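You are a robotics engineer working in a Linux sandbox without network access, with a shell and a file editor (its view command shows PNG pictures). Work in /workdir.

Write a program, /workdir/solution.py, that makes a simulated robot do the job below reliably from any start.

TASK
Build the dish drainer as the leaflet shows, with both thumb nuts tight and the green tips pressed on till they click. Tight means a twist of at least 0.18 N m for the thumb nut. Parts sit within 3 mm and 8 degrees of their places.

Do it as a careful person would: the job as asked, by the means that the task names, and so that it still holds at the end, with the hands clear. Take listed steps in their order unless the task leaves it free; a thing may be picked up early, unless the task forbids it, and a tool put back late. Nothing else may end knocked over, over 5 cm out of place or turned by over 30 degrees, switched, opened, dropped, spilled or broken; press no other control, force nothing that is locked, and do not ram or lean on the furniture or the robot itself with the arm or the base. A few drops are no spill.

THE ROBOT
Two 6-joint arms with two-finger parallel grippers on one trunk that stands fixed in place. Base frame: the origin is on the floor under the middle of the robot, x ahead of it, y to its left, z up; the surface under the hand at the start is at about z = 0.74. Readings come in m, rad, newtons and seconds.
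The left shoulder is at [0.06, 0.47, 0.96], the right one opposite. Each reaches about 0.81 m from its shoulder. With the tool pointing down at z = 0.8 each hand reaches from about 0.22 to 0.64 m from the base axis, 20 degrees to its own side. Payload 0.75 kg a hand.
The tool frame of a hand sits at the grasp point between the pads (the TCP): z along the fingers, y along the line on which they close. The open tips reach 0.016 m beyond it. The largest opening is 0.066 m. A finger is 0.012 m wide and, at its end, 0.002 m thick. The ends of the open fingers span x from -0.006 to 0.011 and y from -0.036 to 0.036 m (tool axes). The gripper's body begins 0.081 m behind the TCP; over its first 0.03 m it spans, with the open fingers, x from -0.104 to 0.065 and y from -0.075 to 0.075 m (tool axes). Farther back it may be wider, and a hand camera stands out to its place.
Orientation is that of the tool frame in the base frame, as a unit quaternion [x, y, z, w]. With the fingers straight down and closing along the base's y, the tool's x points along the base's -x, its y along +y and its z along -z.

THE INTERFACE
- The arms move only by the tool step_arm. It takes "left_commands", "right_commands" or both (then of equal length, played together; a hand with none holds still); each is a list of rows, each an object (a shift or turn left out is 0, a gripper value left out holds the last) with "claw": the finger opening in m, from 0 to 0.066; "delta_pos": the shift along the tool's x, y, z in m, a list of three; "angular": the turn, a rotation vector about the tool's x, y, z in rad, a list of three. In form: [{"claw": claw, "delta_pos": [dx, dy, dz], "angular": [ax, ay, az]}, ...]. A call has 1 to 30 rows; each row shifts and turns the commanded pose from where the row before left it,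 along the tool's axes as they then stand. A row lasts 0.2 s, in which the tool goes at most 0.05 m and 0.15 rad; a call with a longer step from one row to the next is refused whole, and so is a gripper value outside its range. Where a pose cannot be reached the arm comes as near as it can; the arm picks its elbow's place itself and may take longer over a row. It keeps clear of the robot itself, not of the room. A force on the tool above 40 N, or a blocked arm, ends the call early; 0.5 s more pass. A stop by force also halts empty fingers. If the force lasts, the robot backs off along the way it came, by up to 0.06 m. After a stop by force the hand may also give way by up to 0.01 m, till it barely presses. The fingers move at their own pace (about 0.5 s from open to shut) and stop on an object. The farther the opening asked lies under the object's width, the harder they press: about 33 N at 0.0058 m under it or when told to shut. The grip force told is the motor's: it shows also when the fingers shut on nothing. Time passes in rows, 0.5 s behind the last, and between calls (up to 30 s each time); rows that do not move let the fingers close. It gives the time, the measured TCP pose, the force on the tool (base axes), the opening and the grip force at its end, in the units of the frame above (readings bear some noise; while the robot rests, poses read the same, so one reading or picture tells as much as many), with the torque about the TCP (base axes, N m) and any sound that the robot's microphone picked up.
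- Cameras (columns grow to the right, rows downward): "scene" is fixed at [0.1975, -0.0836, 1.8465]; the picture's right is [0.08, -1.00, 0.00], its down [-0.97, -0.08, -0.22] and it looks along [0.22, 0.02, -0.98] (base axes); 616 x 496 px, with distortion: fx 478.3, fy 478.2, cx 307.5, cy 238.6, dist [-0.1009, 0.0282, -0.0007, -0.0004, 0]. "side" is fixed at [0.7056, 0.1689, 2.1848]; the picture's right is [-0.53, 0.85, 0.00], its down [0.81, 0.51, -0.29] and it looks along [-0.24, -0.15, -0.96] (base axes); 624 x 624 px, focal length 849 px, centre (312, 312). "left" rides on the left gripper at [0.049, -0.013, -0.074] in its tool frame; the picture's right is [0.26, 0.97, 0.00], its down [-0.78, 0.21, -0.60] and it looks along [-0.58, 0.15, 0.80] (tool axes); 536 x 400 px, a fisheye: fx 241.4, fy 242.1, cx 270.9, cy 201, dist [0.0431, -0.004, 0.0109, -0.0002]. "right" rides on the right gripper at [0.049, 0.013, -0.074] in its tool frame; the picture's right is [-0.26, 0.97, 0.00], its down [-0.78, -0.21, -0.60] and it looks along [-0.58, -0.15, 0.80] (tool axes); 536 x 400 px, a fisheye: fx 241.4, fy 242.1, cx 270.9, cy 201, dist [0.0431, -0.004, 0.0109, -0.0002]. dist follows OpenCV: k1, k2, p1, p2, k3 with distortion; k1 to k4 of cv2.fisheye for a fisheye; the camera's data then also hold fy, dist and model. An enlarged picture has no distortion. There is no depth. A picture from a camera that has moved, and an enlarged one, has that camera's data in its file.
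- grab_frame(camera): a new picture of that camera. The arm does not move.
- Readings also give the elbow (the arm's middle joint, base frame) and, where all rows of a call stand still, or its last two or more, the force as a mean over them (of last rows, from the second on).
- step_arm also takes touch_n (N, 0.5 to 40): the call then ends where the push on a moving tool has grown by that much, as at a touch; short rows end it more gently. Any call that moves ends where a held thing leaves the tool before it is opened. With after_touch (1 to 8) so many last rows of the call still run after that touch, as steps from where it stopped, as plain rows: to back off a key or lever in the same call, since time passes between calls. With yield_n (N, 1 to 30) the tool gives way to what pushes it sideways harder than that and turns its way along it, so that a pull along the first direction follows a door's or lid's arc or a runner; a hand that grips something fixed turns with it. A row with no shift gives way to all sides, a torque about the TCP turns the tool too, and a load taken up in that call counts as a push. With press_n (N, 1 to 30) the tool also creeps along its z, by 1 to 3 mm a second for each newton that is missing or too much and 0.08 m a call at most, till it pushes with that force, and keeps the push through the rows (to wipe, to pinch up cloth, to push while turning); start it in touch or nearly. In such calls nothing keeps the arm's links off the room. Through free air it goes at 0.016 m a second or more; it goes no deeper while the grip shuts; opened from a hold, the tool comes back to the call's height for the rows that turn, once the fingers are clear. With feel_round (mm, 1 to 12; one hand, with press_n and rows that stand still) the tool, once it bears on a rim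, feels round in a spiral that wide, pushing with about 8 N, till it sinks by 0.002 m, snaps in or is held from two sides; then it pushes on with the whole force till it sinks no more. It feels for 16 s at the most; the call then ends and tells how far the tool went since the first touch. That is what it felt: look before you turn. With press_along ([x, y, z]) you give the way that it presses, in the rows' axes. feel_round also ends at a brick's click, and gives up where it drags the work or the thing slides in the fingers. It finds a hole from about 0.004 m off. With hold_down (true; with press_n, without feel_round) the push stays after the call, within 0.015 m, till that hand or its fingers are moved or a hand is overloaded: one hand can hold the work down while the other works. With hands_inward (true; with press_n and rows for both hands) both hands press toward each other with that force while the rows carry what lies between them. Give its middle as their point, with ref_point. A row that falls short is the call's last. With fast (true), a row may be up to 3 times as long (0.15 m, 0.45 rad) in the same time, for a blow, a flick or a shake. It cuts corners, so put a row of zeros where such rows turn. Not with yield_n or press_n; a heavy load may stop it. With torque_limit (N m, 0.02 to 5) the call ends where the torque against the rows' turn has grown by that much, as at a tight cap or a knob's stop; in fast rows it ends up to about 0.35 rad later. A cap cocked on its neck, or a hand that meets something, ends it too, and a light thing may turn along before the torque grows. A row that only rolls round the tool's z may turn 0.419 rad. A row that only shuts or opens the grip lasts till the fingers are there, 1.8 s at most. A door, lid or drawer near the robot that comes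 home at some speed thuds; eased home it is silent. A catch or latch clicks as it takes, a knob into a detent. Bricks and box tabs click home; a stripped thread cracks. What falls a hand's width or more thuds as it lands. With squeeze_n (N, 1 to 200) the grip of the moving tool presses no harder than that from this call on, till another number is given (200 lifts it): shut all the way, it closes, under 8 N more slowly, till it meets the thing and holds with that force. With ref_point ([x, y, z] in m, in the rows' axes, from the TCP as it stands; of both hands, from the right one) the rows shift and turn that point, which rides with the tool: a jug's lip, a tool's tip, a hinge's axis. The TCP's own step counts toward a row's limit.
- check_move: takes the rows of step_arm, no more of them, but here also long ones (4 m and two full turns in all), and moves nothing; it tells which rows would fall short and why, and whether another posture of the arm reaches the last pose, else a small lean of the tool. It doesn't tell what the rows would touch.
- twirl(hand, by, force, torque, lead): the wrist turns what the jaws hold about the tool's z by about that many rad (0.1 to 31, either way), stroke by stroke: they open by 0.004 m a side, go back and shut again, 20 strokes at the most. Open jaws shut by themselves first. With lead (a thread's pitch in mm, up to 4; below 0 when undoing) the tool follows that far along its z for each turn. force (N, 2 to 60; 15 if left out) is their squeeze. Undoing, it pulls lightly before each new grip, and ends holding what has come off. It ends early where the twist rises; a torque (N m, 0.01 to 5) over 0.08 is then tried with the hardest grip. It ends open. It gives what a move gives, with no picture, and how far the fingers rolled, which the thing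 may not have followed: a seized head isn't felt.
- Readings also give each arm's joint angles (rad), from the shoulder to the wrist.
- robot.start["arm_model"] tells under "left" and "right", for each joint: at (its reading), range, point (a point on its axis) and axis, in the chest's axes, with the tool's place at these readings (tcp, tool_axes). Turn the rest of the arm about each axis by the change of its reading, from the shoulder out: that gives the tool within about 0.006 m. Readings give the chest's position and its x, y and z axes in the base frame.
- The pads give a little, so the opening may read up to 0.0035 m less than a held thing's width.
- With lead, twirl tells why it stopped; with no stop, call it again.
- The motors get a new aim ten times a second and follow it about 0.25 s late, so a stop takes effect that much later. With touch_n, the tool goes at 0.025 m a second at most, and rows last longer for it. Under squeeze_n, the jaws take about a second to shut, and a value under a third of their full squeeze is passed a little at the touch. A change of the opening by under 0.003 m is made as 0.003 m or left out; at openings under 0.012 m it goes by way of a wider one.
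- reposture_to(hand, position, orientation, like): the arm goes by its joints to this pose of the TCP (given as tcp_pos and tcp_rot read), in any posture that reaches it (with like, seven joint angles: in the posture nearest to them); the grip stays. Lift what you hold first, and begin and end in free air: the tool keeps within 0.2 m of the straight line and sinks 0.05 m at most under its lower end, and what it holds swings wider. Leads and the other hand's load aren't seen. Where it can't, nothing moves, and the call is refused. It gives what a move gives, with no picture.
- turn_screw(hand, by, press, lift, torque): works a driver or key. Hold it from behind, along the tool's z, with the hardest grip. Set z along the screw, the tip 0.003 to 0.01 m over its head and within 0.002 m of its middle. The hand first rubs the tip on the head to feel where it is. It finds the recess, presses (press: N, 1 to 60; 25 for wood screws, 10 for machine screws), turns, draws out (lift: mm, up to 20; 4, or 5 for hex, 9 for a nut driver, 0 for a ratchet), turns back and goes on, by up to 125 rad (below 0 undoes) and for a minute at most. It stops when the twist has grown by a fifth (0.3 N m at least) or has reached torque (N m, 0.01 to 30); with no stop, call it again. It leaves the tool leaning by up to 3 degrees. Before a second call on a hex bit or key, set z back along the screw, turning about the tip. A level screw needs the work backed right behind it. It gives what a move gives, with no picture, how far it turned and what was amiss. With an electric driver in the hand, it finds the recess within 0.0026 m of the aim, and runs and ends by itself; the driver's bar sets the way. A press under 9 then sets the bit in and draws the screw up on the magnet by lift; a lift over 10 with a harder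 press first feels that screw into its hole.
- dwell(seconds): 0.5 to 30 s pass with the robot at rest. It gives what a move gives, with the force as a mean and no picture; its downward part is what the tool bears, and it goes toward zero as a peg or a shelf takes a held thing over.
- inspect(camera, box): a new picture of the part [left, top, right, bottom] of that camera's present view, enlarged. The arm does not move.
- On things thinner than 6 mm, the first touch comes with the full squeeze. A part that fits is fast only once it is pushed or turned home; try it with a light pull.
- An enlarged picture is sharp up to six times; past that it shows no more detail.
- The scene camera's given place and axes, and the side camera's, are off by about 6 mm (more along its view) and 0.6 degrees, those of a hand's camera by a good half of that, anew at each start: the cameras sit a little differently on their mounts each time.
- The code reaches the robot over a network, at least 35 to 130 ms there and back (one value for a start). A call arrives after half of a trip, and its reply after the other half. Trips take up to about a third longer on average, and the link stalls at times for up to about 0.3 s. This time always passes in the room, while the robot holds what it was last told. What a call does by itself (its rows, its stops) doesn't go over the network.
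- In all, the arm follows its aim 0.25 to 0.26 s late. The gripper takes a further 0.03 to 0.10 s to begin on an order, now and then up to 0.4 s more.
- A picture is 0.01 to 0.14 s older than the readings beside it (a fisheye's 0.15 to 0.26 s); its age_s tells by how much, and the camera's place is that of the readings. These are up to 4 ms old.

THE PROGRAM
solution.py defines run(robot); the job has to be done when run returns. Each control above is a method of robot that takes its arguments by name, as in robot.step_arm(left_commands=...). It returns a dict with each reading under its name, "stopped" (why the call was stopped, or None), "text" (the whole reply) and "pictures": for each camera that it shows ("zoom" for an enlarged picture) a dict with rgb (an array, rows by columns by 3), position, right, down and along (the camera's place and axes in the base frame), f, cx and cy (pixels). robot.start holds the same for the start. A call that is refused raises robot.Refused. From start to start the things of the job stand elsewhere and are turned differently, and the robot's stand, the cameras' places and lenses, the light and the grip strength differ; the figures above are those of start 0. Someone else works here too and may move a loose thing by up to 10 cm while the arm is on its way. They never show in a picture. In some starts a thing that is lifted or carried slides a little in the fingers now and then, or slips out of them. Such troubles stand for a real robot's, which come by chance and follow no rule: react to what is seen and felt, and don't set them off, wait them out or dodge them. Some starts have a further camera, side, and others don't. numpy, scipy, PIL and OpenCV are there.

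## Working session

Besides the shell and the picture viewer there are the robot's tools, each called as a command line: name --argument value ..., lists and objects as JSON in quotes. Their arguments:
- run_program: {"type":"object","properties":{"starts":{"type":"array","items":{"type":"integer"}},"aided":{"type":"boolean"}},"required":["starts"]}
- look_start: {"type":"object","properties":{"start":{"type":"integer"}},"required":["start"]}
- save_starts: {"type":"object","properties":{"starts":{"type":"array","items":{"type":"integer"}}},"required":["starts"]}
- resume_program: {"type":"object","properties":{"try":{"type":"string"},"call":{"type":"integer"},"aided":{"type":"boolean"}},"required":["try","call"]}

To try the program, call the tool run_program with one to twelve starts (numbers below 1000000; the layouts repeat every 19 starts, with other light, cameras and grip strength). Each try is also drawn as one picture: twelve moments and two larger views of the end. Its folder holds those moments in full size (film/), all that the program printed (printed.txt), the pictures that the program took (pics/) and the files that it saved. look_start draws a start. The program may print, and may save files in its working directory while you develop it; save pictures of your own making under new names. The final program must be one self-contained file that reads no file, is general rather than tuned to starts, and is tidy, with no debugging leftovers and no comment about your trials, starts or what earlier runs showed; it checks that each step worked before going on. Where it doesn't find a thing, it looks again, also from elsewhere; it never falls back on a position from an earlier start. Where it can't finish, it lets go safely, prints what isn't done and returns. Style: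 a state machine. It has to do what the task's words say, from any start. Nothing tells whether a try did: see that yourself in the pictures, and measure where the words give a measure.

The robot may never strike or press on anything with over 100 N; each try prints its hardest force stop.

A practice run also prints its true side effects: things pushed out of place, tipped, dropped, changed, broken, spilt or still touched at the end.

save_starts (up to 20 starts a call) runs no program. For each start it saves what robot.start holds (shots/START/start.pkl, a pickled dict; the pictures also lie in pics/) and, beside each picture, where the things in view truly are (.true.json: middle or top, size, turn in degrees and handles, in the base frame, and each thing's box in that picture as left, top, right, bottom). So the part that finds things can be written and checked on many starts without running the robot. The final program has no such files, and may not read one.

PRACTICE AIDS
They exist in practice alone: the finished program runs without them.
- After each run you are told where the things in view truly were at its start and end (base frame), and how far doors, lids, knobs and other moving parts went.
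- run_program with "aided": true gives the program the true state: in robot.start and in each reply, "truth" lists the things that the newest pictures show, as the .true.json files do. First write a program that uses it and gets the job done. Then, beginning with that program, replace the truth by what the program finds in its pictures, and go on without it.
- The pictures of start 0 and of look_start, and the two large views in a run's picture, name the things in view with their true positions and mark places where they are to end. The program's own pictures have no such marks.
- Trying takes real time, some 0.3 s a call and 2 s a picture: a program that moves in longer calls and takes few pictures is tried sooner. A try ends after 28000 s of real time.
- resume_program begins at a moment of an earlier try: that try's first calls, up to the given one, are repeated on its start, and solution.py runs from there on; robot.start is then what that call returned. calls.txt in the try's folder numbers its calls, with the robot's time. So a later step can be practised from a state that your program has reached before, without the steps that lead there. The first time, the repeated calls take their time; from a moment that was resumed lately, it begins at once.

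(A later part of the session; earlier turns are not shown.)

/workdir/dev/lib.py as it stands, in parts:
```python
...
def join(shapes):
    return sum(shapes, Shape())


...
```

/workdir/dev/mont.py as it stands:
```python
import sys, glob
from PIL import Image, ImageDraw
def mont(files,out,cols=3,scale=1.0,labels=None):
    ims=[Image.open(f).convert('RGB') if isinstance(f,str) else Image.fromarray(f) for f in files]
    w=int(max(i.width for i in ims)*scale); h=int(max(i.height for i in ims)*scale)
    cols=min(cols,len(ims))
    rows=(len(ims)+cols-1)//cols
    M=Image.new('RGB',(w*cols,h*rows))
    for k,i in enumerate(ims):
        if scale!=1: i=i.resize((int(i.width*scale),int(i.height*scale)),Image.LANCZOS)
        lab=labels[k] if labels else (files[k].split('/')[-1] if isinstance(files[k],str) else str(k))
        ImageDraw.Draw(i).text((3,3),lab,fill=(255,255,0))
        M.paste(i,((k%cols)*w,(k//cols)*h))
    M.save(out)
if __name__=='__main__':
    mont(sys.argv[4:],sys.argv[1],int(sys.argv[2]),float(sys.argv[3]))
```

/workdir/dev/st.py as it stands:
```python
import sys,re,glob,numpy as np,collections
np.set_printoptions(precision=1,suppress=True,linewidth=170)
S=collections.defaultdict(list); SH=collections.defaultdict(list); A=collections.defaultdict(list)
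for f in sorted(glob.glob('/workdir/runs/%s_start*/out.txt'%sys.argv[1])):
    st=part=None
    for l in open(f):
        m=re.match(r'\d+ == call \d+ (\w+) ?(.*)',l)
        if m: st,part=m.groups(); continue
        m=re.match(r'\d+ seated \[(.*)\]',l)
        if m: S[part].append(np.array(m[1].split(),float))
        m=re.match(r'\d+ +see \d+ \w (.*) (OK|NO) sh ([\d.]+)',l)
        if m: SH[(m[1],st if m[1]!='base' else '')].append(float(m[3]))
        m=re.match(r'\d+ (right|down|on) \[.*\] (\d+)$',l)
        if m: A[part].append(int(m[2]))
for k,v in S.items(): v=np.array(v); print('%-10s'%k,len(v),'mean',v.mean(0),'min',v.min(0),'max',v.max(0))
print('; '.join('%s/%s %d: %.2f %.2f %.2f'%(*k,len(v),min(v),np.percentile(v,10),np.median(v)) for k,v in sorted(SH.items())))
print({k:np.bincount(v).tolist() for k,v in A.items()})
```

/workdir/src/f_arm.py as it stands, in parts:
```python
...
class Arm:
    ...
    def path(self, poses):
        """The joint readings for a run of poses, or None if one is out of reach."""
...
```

View /workdir/runs/039_start61/film.png

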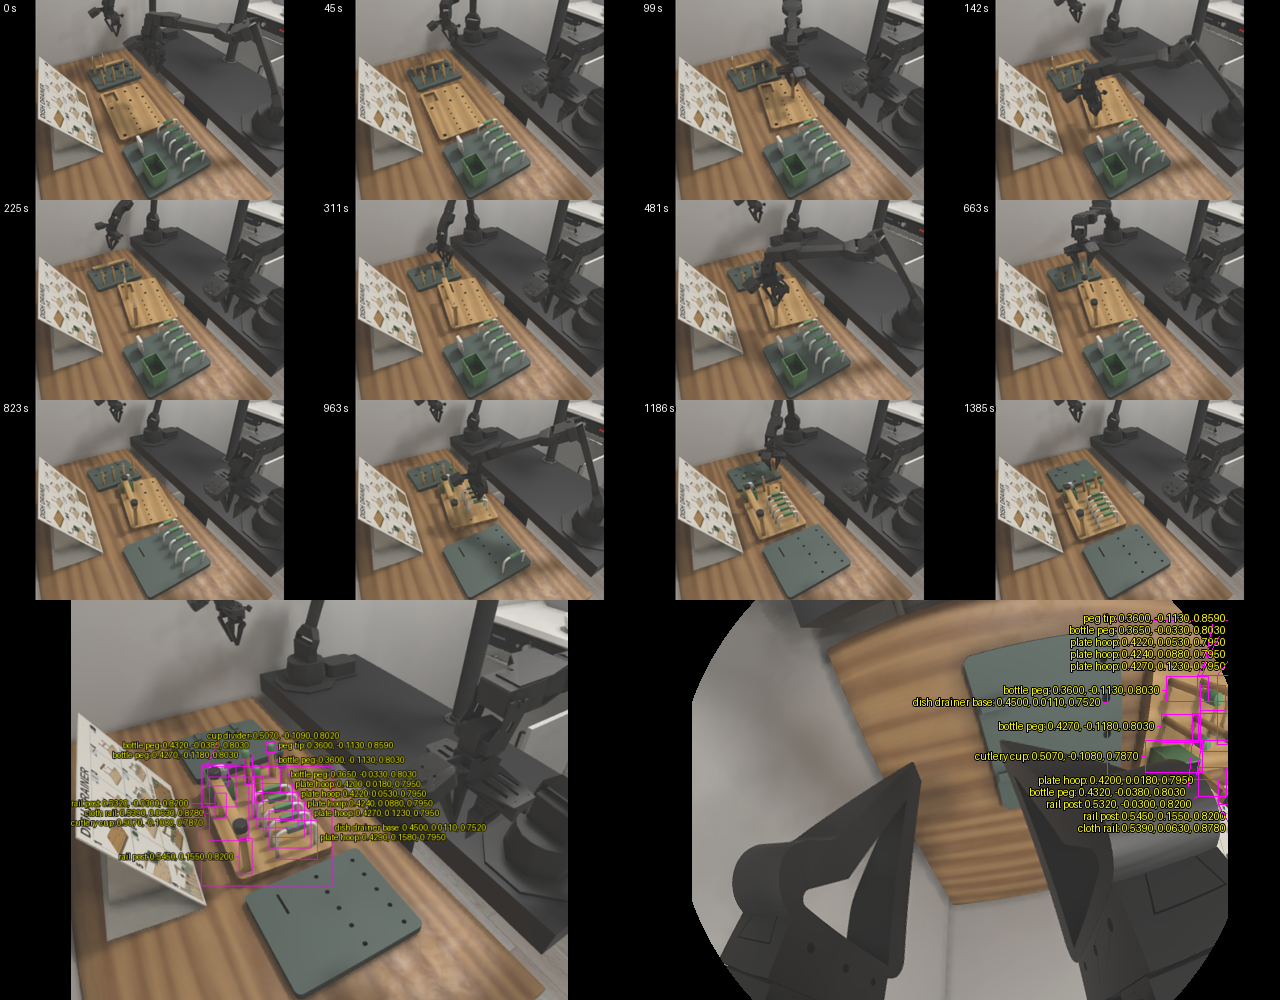

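```bash
cd /workdir; cat > dev/ends.py <<'E'
import sys,glob,os,cv2,numpy as np
sys.path.insert(0,'/workdir/dev')
from PIL import Image
from mont import mont
runs=sorted(glob.glob('/workdir/runs/%s_start*'%sys.argv[1]),key=lambda r:int(r.split('start')[-1])); A=[];B=[]
for r in runs:
    im=np.array(Image.open(sorted(glob.glob(r+'/film/*.png'))[-1]).convert('RGB'))[90:390,60:440]
    A.append(cv2.resize(im,None,fx=1.25,fy=1.25,interpolation=cv2.INTER_CUBIC))
    f=sorted(glob.glob(r+'/pics/*_right.png'),key=lambda f:int(os.path.basename(f).split('_')[0]))[-1]
    B.append(np.array(Image.open(f).convert('RGB')))
mont(A,'/workdir/pics/ends.png',4,1); mont(B,'/workdir/pics/ends2.png',4,.9)
E
python3 dev/ends.py 039
```

```text
(no output)
```

View /workdir/pics/ends.png

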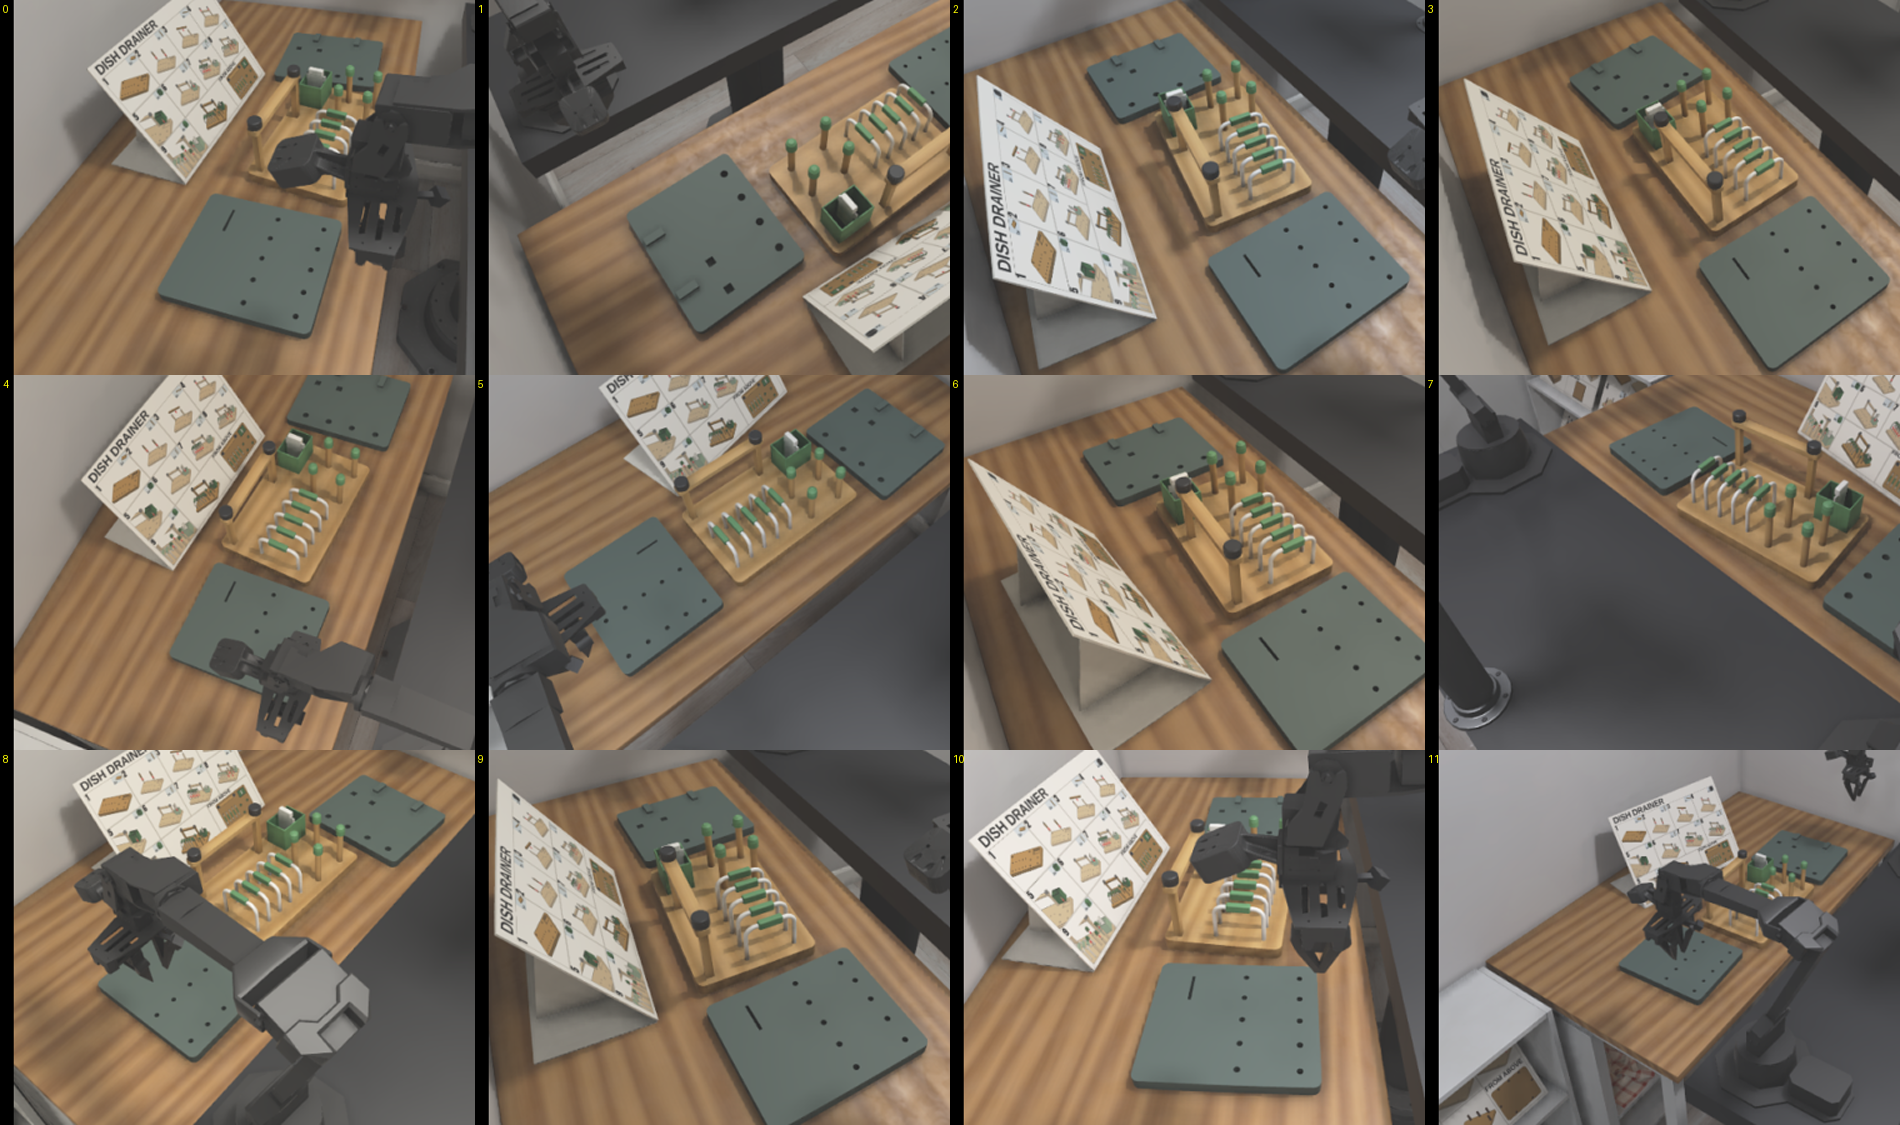

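```bash
cd /workdir; cat > dev/nuts.py <<'E'
import sys,glob,os,cv2,numpy as np,re
sys.path.insert(0,'/workdir/dev')
from PIL import Image
from mont import mont
runs=sorted(glob.glob('/workdir/runs/%s_start*'%sys.argv[1]),key=lambda r:int(r.split('start')[-1])); A=[]
for r in runs:
    calls=[l.split() for l in open(r+'/calls.txt')]
    files=[f for f in sorted(glob.glob(r+'/pics/*.png'),key=lambda f:int(os.path.basename(f).split('_')[0])) if not os.path.basename(f).startswith('000')]
    pc=[c for c in calls if c[3] in('grab_frame','inspect')]
    assert len(pc)==len(files),(r,len(pc),len(files))
    # regrip cycles: consecutive inspects 8..14 calls apart with no grab_frame between
    s=''.join('r' if c[3]=='inspect' and i and pc[i-1][3]=='inspect' and 7<=int(c[0])-int(pc[i-1][0])<=12 and float(c[1])-float(pc[i-1][1])>9 else 'g' if c[3]=='grab_frame' else 'i' for i,c in enumerate(pc))
    ms=[m for m in re.finditer('r{4,}',s)]
    print(r.split('/')[-1],[len(m.group()) for m in ms],[s[m.start()-3:m.end()+3] for m in ms])
    for m in ms[:2]:
        k=s.index('g',m.end())+1; A.append(cv2.resize(np.array(Image.open(files[k]).convert('RGB')),(300,300),interpolation=cv2.INTER_AREA))
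mont(A,'/workdir/pics/nuts.png',6,1)
E
python3 dev/nuts.py 039; grep -h "stroke\|tight\|pressed" runs/035_start42/out.txt | cut -c1-90 | head -24; cd dev; python3 st.py 035 | tail -14 | cut -c1-200
```

```text
039_start52 [7, 6] ['iiirrrrrrrgii', 'iiirrrrrrgii']
039_start53 [6, 6] ['iiirrrrrrgii', 'iiirrrrrrgii']
039_start54 [8, 6] ['iiirrrrrrrrgii', 'iiirrrrrrgii']
039_start55 [6, 6] ['iiirrrrrrgii', 'iiirrrrrrgii']
039_start56 [7, 6] ['iiirrrrrrrgii', 'iiirrrrrrgii']
039_start57 [6, 6] ['iiirrrrrrgii', 'iiirrrrrrgii']
039_start58 [6, 6] ['iiirrrrrrgii', 'iiirrrrrrgii']
039_start59 [6, 6] ['iiirrrrrrgii', 'iiirrrrrrgii']
039_start60 [6, 6] ['iiirrrrrrgii', 'iiirrrrrrgii']
039_start61 [6, 6] ['iiirrrrrrgii', 'iiirrrrrrgii']
039_start62 [7, 6] ['iiirrrrrrrgii', 'iiirrrrrrgii']
039_start63 [6, 6] ['iiirrrrrrgii', 'iiirrrrrrgii']
299 stroke 5.672 [ 0.91 -1.08  5.18] 2.597 26.4 False
314 stroke 4.845 [-0.33 -1.01  5.63] 2.588 26.6 False
328 stroke 4.017 [-0.59  0.53  4.87] 2.595 26.8 False
342 stroke 3.19 [ 1.48 -0.17  5.2 ] 2.596 26.8 False
357 stroke 2.362 [-0.71  0.06  3.62] 2.593 26.8 False
378 stroke 1.534 [-0.56  1.1   2.76] 2.592 26.8 False
398 stroke 0.7068 [0.36 0.04 2.31] 2.583 26.6 False
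412 stroke 0 [-1.99  0.22  1.48] -0.9115 26.6 True
416 tight [-0.93  0.69  1.37] -0.7159 26.6
418 pressed [-0.33  0.62  1.07] [ 0.2 -0.6  3. ]
460 stroke 5.672 [ 2.91 -1.06  5.16] 2.589 26.6 False
475 stroke 4.845 [-0.72  0.02  4.96] 2.592 26.6 False
489 stroke 4.017 [-1.55 -0.28  4.17] 2.589 26.8 False
504 stroke 3.19 [-1.57 -0.81  3.24] 2.592 27.1 False
518 stroke 2.362 [-2.04 -2.11  1.99] 2.595 26.8 False
538 stroke 1.534 [-1.51 -1.47  1.36] 2.594 26.8 False
558 stroke 0.7068 [-1.62 -2.13  1.34] 2.594 26.6 False
572 stroke 0 [-1.54 -2.96  1.08] -0.9872 26.4 True
577 tight [-2.22 -2.84  0.54] -0.6982 26.4
579 pressed [-1.75 -2.39  0.12] [0.3 0.6 4.4]
post       24 mean [-0.1 -0.1 -0.1 -0.  -0.  -0. ] min [-1.  -0.8 -1.1 -0.7 -0.2 -0.8] max [0.5 0.5 0.7 0.1 0.2 0.6]
rail       12 mean [ 0.1  0.  -0.3  0.3  0.2  0. ] min [-0.8 -0.3 -0.7 -0.1  0.1 -0.2] max [1.  0.7 0.1 0.5 0.4 0.2]
thumb nut  23 mean [-0.1  0.1  0.5 -0.3 -0.4  0. ] min [-1.9 -1.5 -0.5 -3.3 -3.6 -0.8] max [1.2 1.6 2.6 1.  0.6 0.6]
cup        11 mean [-0.5  0.2 -0.2  0.2  0.   0. ] min [-1.5 -0.2 -0.6  0.1 -0.1 -0.3] max [-0.1  1.   0.1  0.4  0.1  0.3]
divider    10 mean [-0.2 -0.2 -0.2 -0.1  0.2  0.1] min [-0.7 -0.5 -0.5 -0.5 -0.  -0.2] max [0.1 0.1 0.2 0.3 0.4 0.5]
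hoop       51 mean [-0.6  0.1 -0.7 -0.1  0.3  0. ] min [-1.3 -0.7 -2.1 -0.4 -2.8 -0.2] max [0.6 1.4 0.4 0.2 4.2 0.2]
peg        36 mean [-0.5  0.1 -0.3 -0.1 -0.1 -0. ] min [-1.5 -0.3 -2.  -0.8 -0.3 -0.3] max [-0.1  0.7  0.6  0.1  0.1  0.2]
tip        36 mean [0.2 0.4 0.7 0.2 0.3 0. ] min [-1.5 -0.7  0.  -0.7 -0.4 -0.3] max [1.1 2.  1.5 1.2 0.9 0.3]
base/ 733: 0.54 0.70 0.89; cup/check 11: 0.88 0.89 0.94; cup/fetch 47: 0.83 0.92 0.96; cup/lean_in 33: 0.84 0.89 0.92; cup/lower_in 10: 0.94 0.95 0.98; cup/push_home 11: 0.88 0.91 0.95; cup/search 4: 
{'post': [24, 2, 1, 1, 1], 'rail': [12], 'thumb nut': [23, 1, 1, 1], 'cup': [11], 'divider': [10], 'hoop': [51], 'peg': [36], 'tip': [36, 1]}
```

View /workdir/pics/nuts.png

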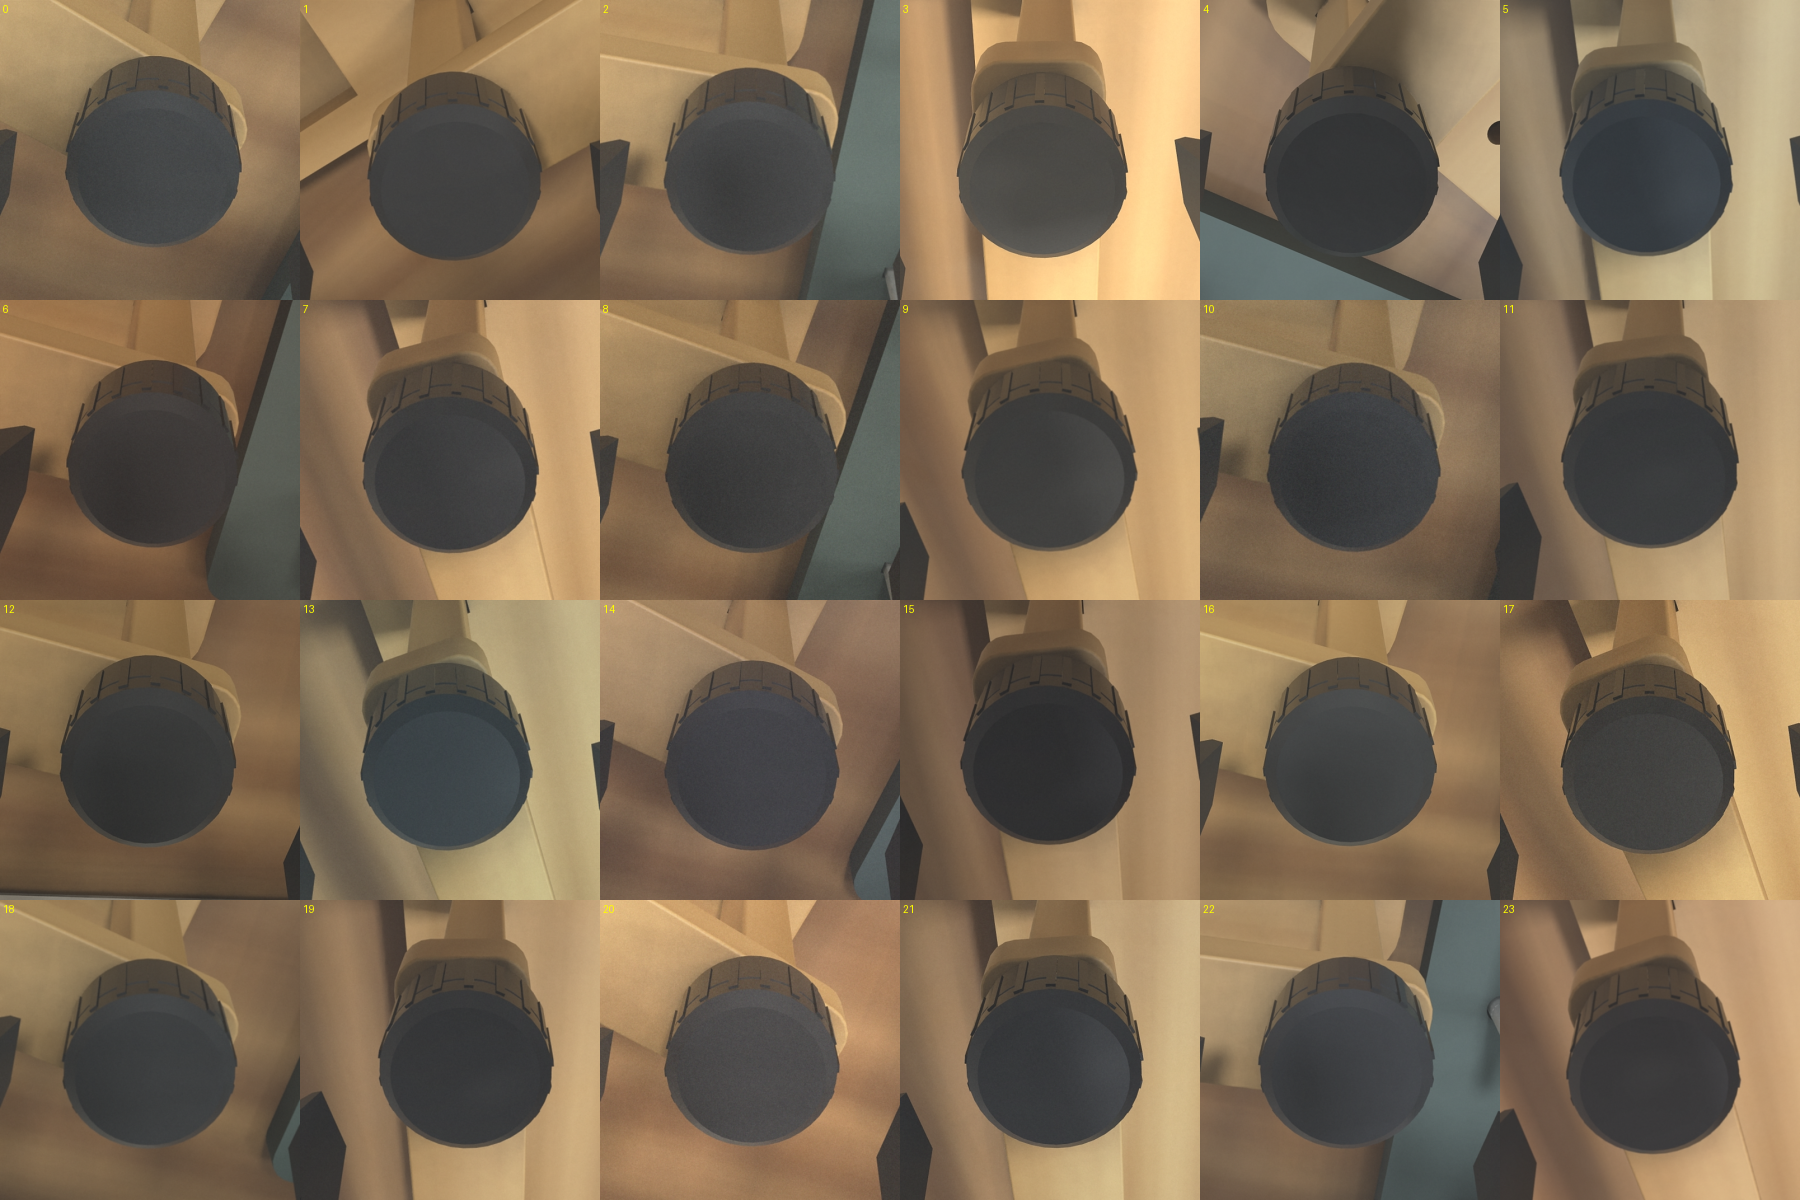

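```bash
cd /workdir; cat > dev/acc.py <<'E'
import numpy as np
# base(x,y,yaw) then 5 hoops, 4 pegs, 2 posts, rail, cup, divider, tip (mm), from the run's reply
D={52:"483 -2 472 145 467 111 463 76 458 41 453 7 383 -120 395 -40 450 -129 461 -50 562 -49 587 135 575 43 531 -126 531 -126 383 -120",
53:"518 -41 482 103 484 68 485 33 486 -2 488 -37 442 -173 439 -94 508 -171 506 -91 605 -72 598 112 602 20 588 -153 587 -153 442 -173",
54:"399 4 386 152 382 117 377 83 373 48 369 13 301 -114 311 -35 368 -122 378 -43 479 -41 501 143 489 51 449 -118 449 -119 301 -114",
55:"410 -51 375 93 376 58 377 23 378 -12 380 -47 333 -184 330 -104 400 -182 397 -102 496 -84 491 101 495 9 479 -164 478 -164 333 -184",
56:"497 -35 484 113 480 78 475 43 471 9 467 -26 400 -154 410 -75 467 -162 476 -82 577 -80 599 104 588 13 548 -156 547 -157 400 -154",
57:"464 -4 433 141 433 106 433 71 433 36 433 1 383 -134 382 -54 449 -133 449 -54 549 -39 549 146 550 54 530 -119 529 -120 382 -134",
58:"402 14 380 160 378 126 376 91 374 56 372 21 312 -111 317 -31 380 -115 384 -35 485 -26 495 159 491 67 461 -105 460 -106 312 -111",
59:"400 8 355 149 359 115 362 80 366 45 369 10 332 -129 324 -50 399 -122 390 -43 489 -18 469 166 479 74 477 -99 476 -100 332 -129",
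60:"466 -2 439 144 438 109 437 74 436 39 435 4 382 -130 383 -50 448 -131 450 -51 550 -39 554 146 553 54 529 -118 528 -118 382 -130",
61:"450 11 429 158 427 123 424 88 422 53 420 18 360 -113 365 -33 427 -118 432 -38 532 -30 545 155 539 63 507 -108 507 -109 360 -113",
62:"450 -3 433 144 429 109 426 74 423 39 420 4 357 -125 364 -46 424 -131 431 -52 532 -46 548 138 541 47 505 -123 504 -123 357 -125",
63:"439 -102 403 42 404 7 406 -28 407 -63 409 -98 363 -235 360 -155 430 -232 427 -153 526 -134 518 51 523 -41 509 -215 510 -215 363 -235"}
N=np.array([(0,0)]+[(u,-30) for u in(-145,-110,-75,-40,-5)]+[(130,-82),(50,-82),(130,-15),(50,-15),(35,85),(-150,85),(-57.5,85),(115,66),(115,66),(130,-82)])@[1,1j]
for s,t in D.items():
    P=np.array(t.split(),float).reshape(-1,2)@[1,1j]; P-=P[0]; r=np.vdot(N,P); e=abs(P-N*r/abs(r)); print(s,'worst %.1f mm (item %d)'%(e.max(),e.argmax()))
E
python3 dev/acc.py
```

```text
52 worst 1.8 mm (item 13)
53 worst 1.4 mm (item 6)
54 worst 1.7 mm (item 3)
55 worst 1.9 mm (item 12)
56 worst 1.9 mm (item 14)
57 worst 1.6 mm (item 14)
58 worst 1.7 mm (item 14)
59 worst 1.4 mm (item 14)
60 worst 1.6 mm (item 14)
61 worst 1.5 mm (item 14)
62 worst 1.6 mm (item 14)
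63 worst 1.4 mm (item 12)
```

View /workdir/pics/ends2.png

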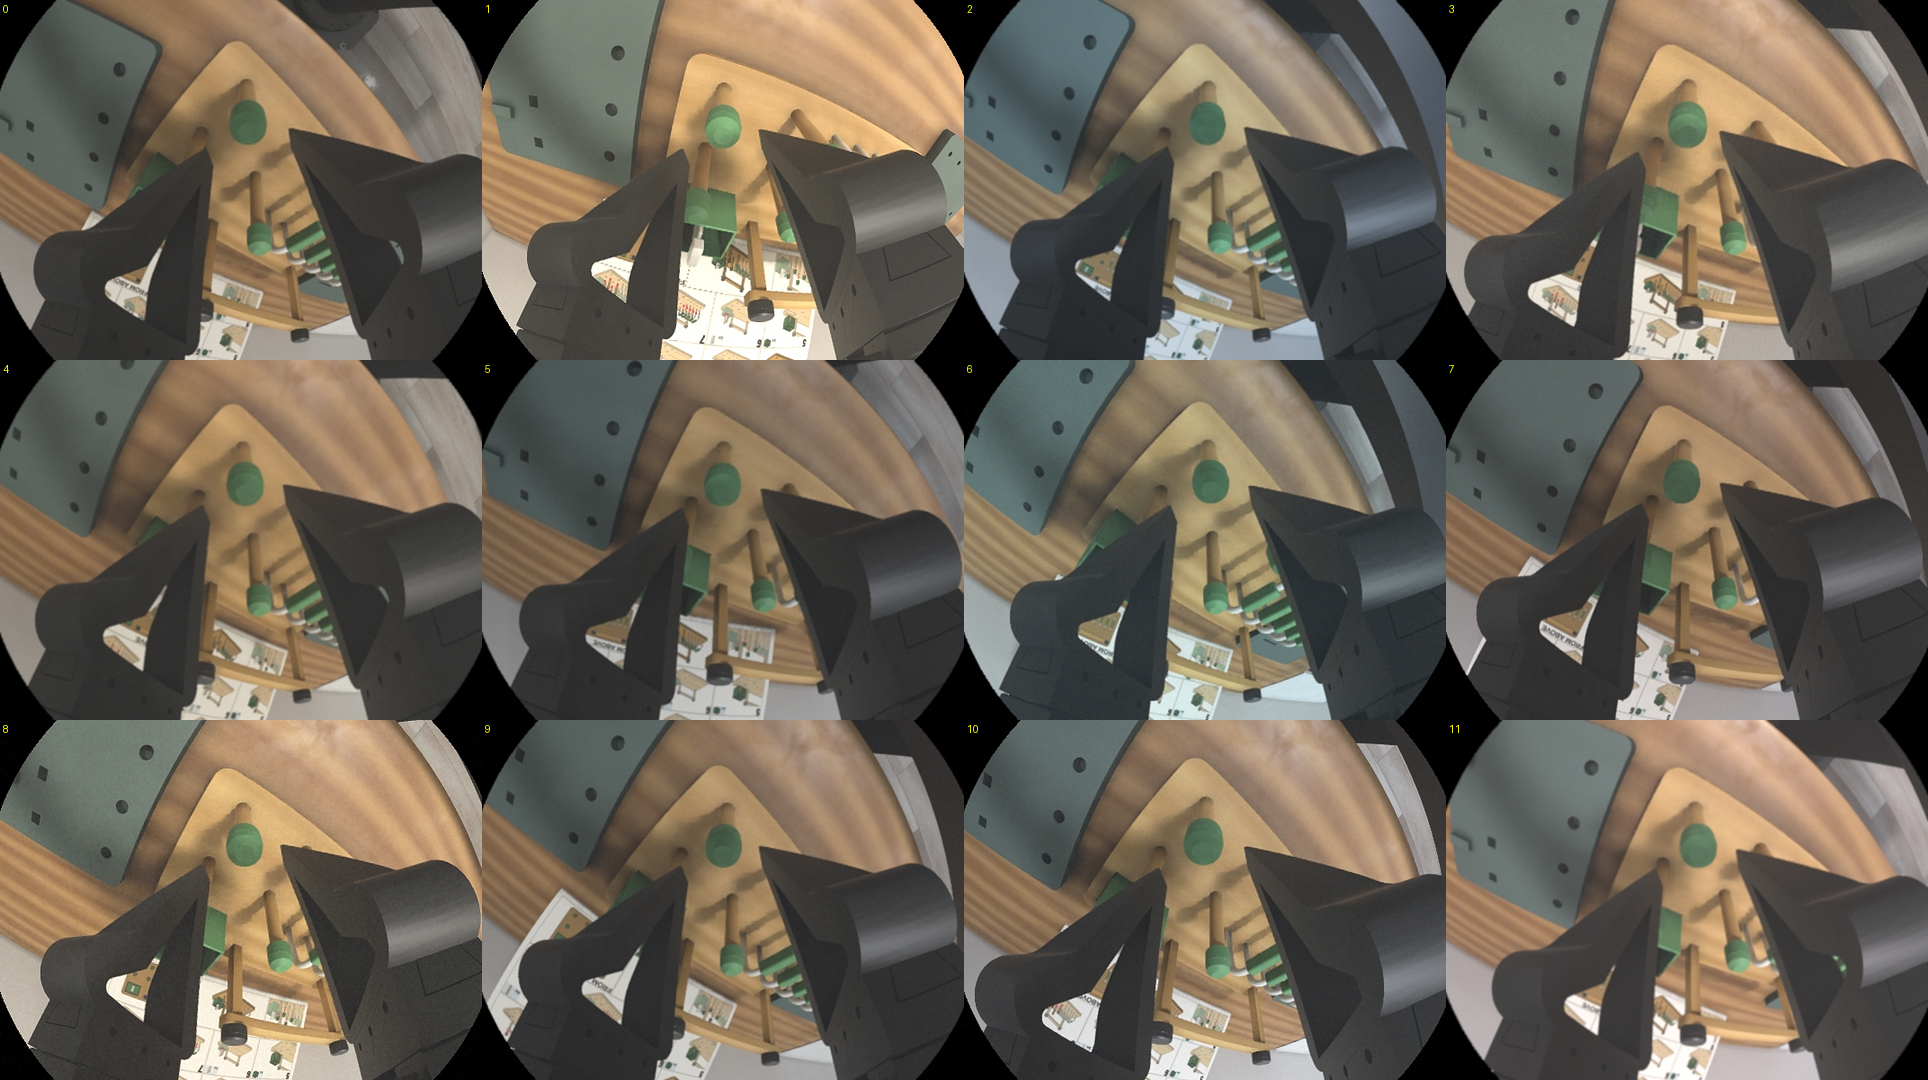

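```bash
cd /workdir && cmp solution.py dev/solution_039.py && echo "identical to the tested version" && python3 -m py_compile solution.py && echo compiles && wc -l solution.py && grep -nE "open\(|pickle|np\.load|imread|imwrite|truth|\.save\(" solution.py | head -20
```

```text
identical to the tested version
compiles
1805 solution.py
```

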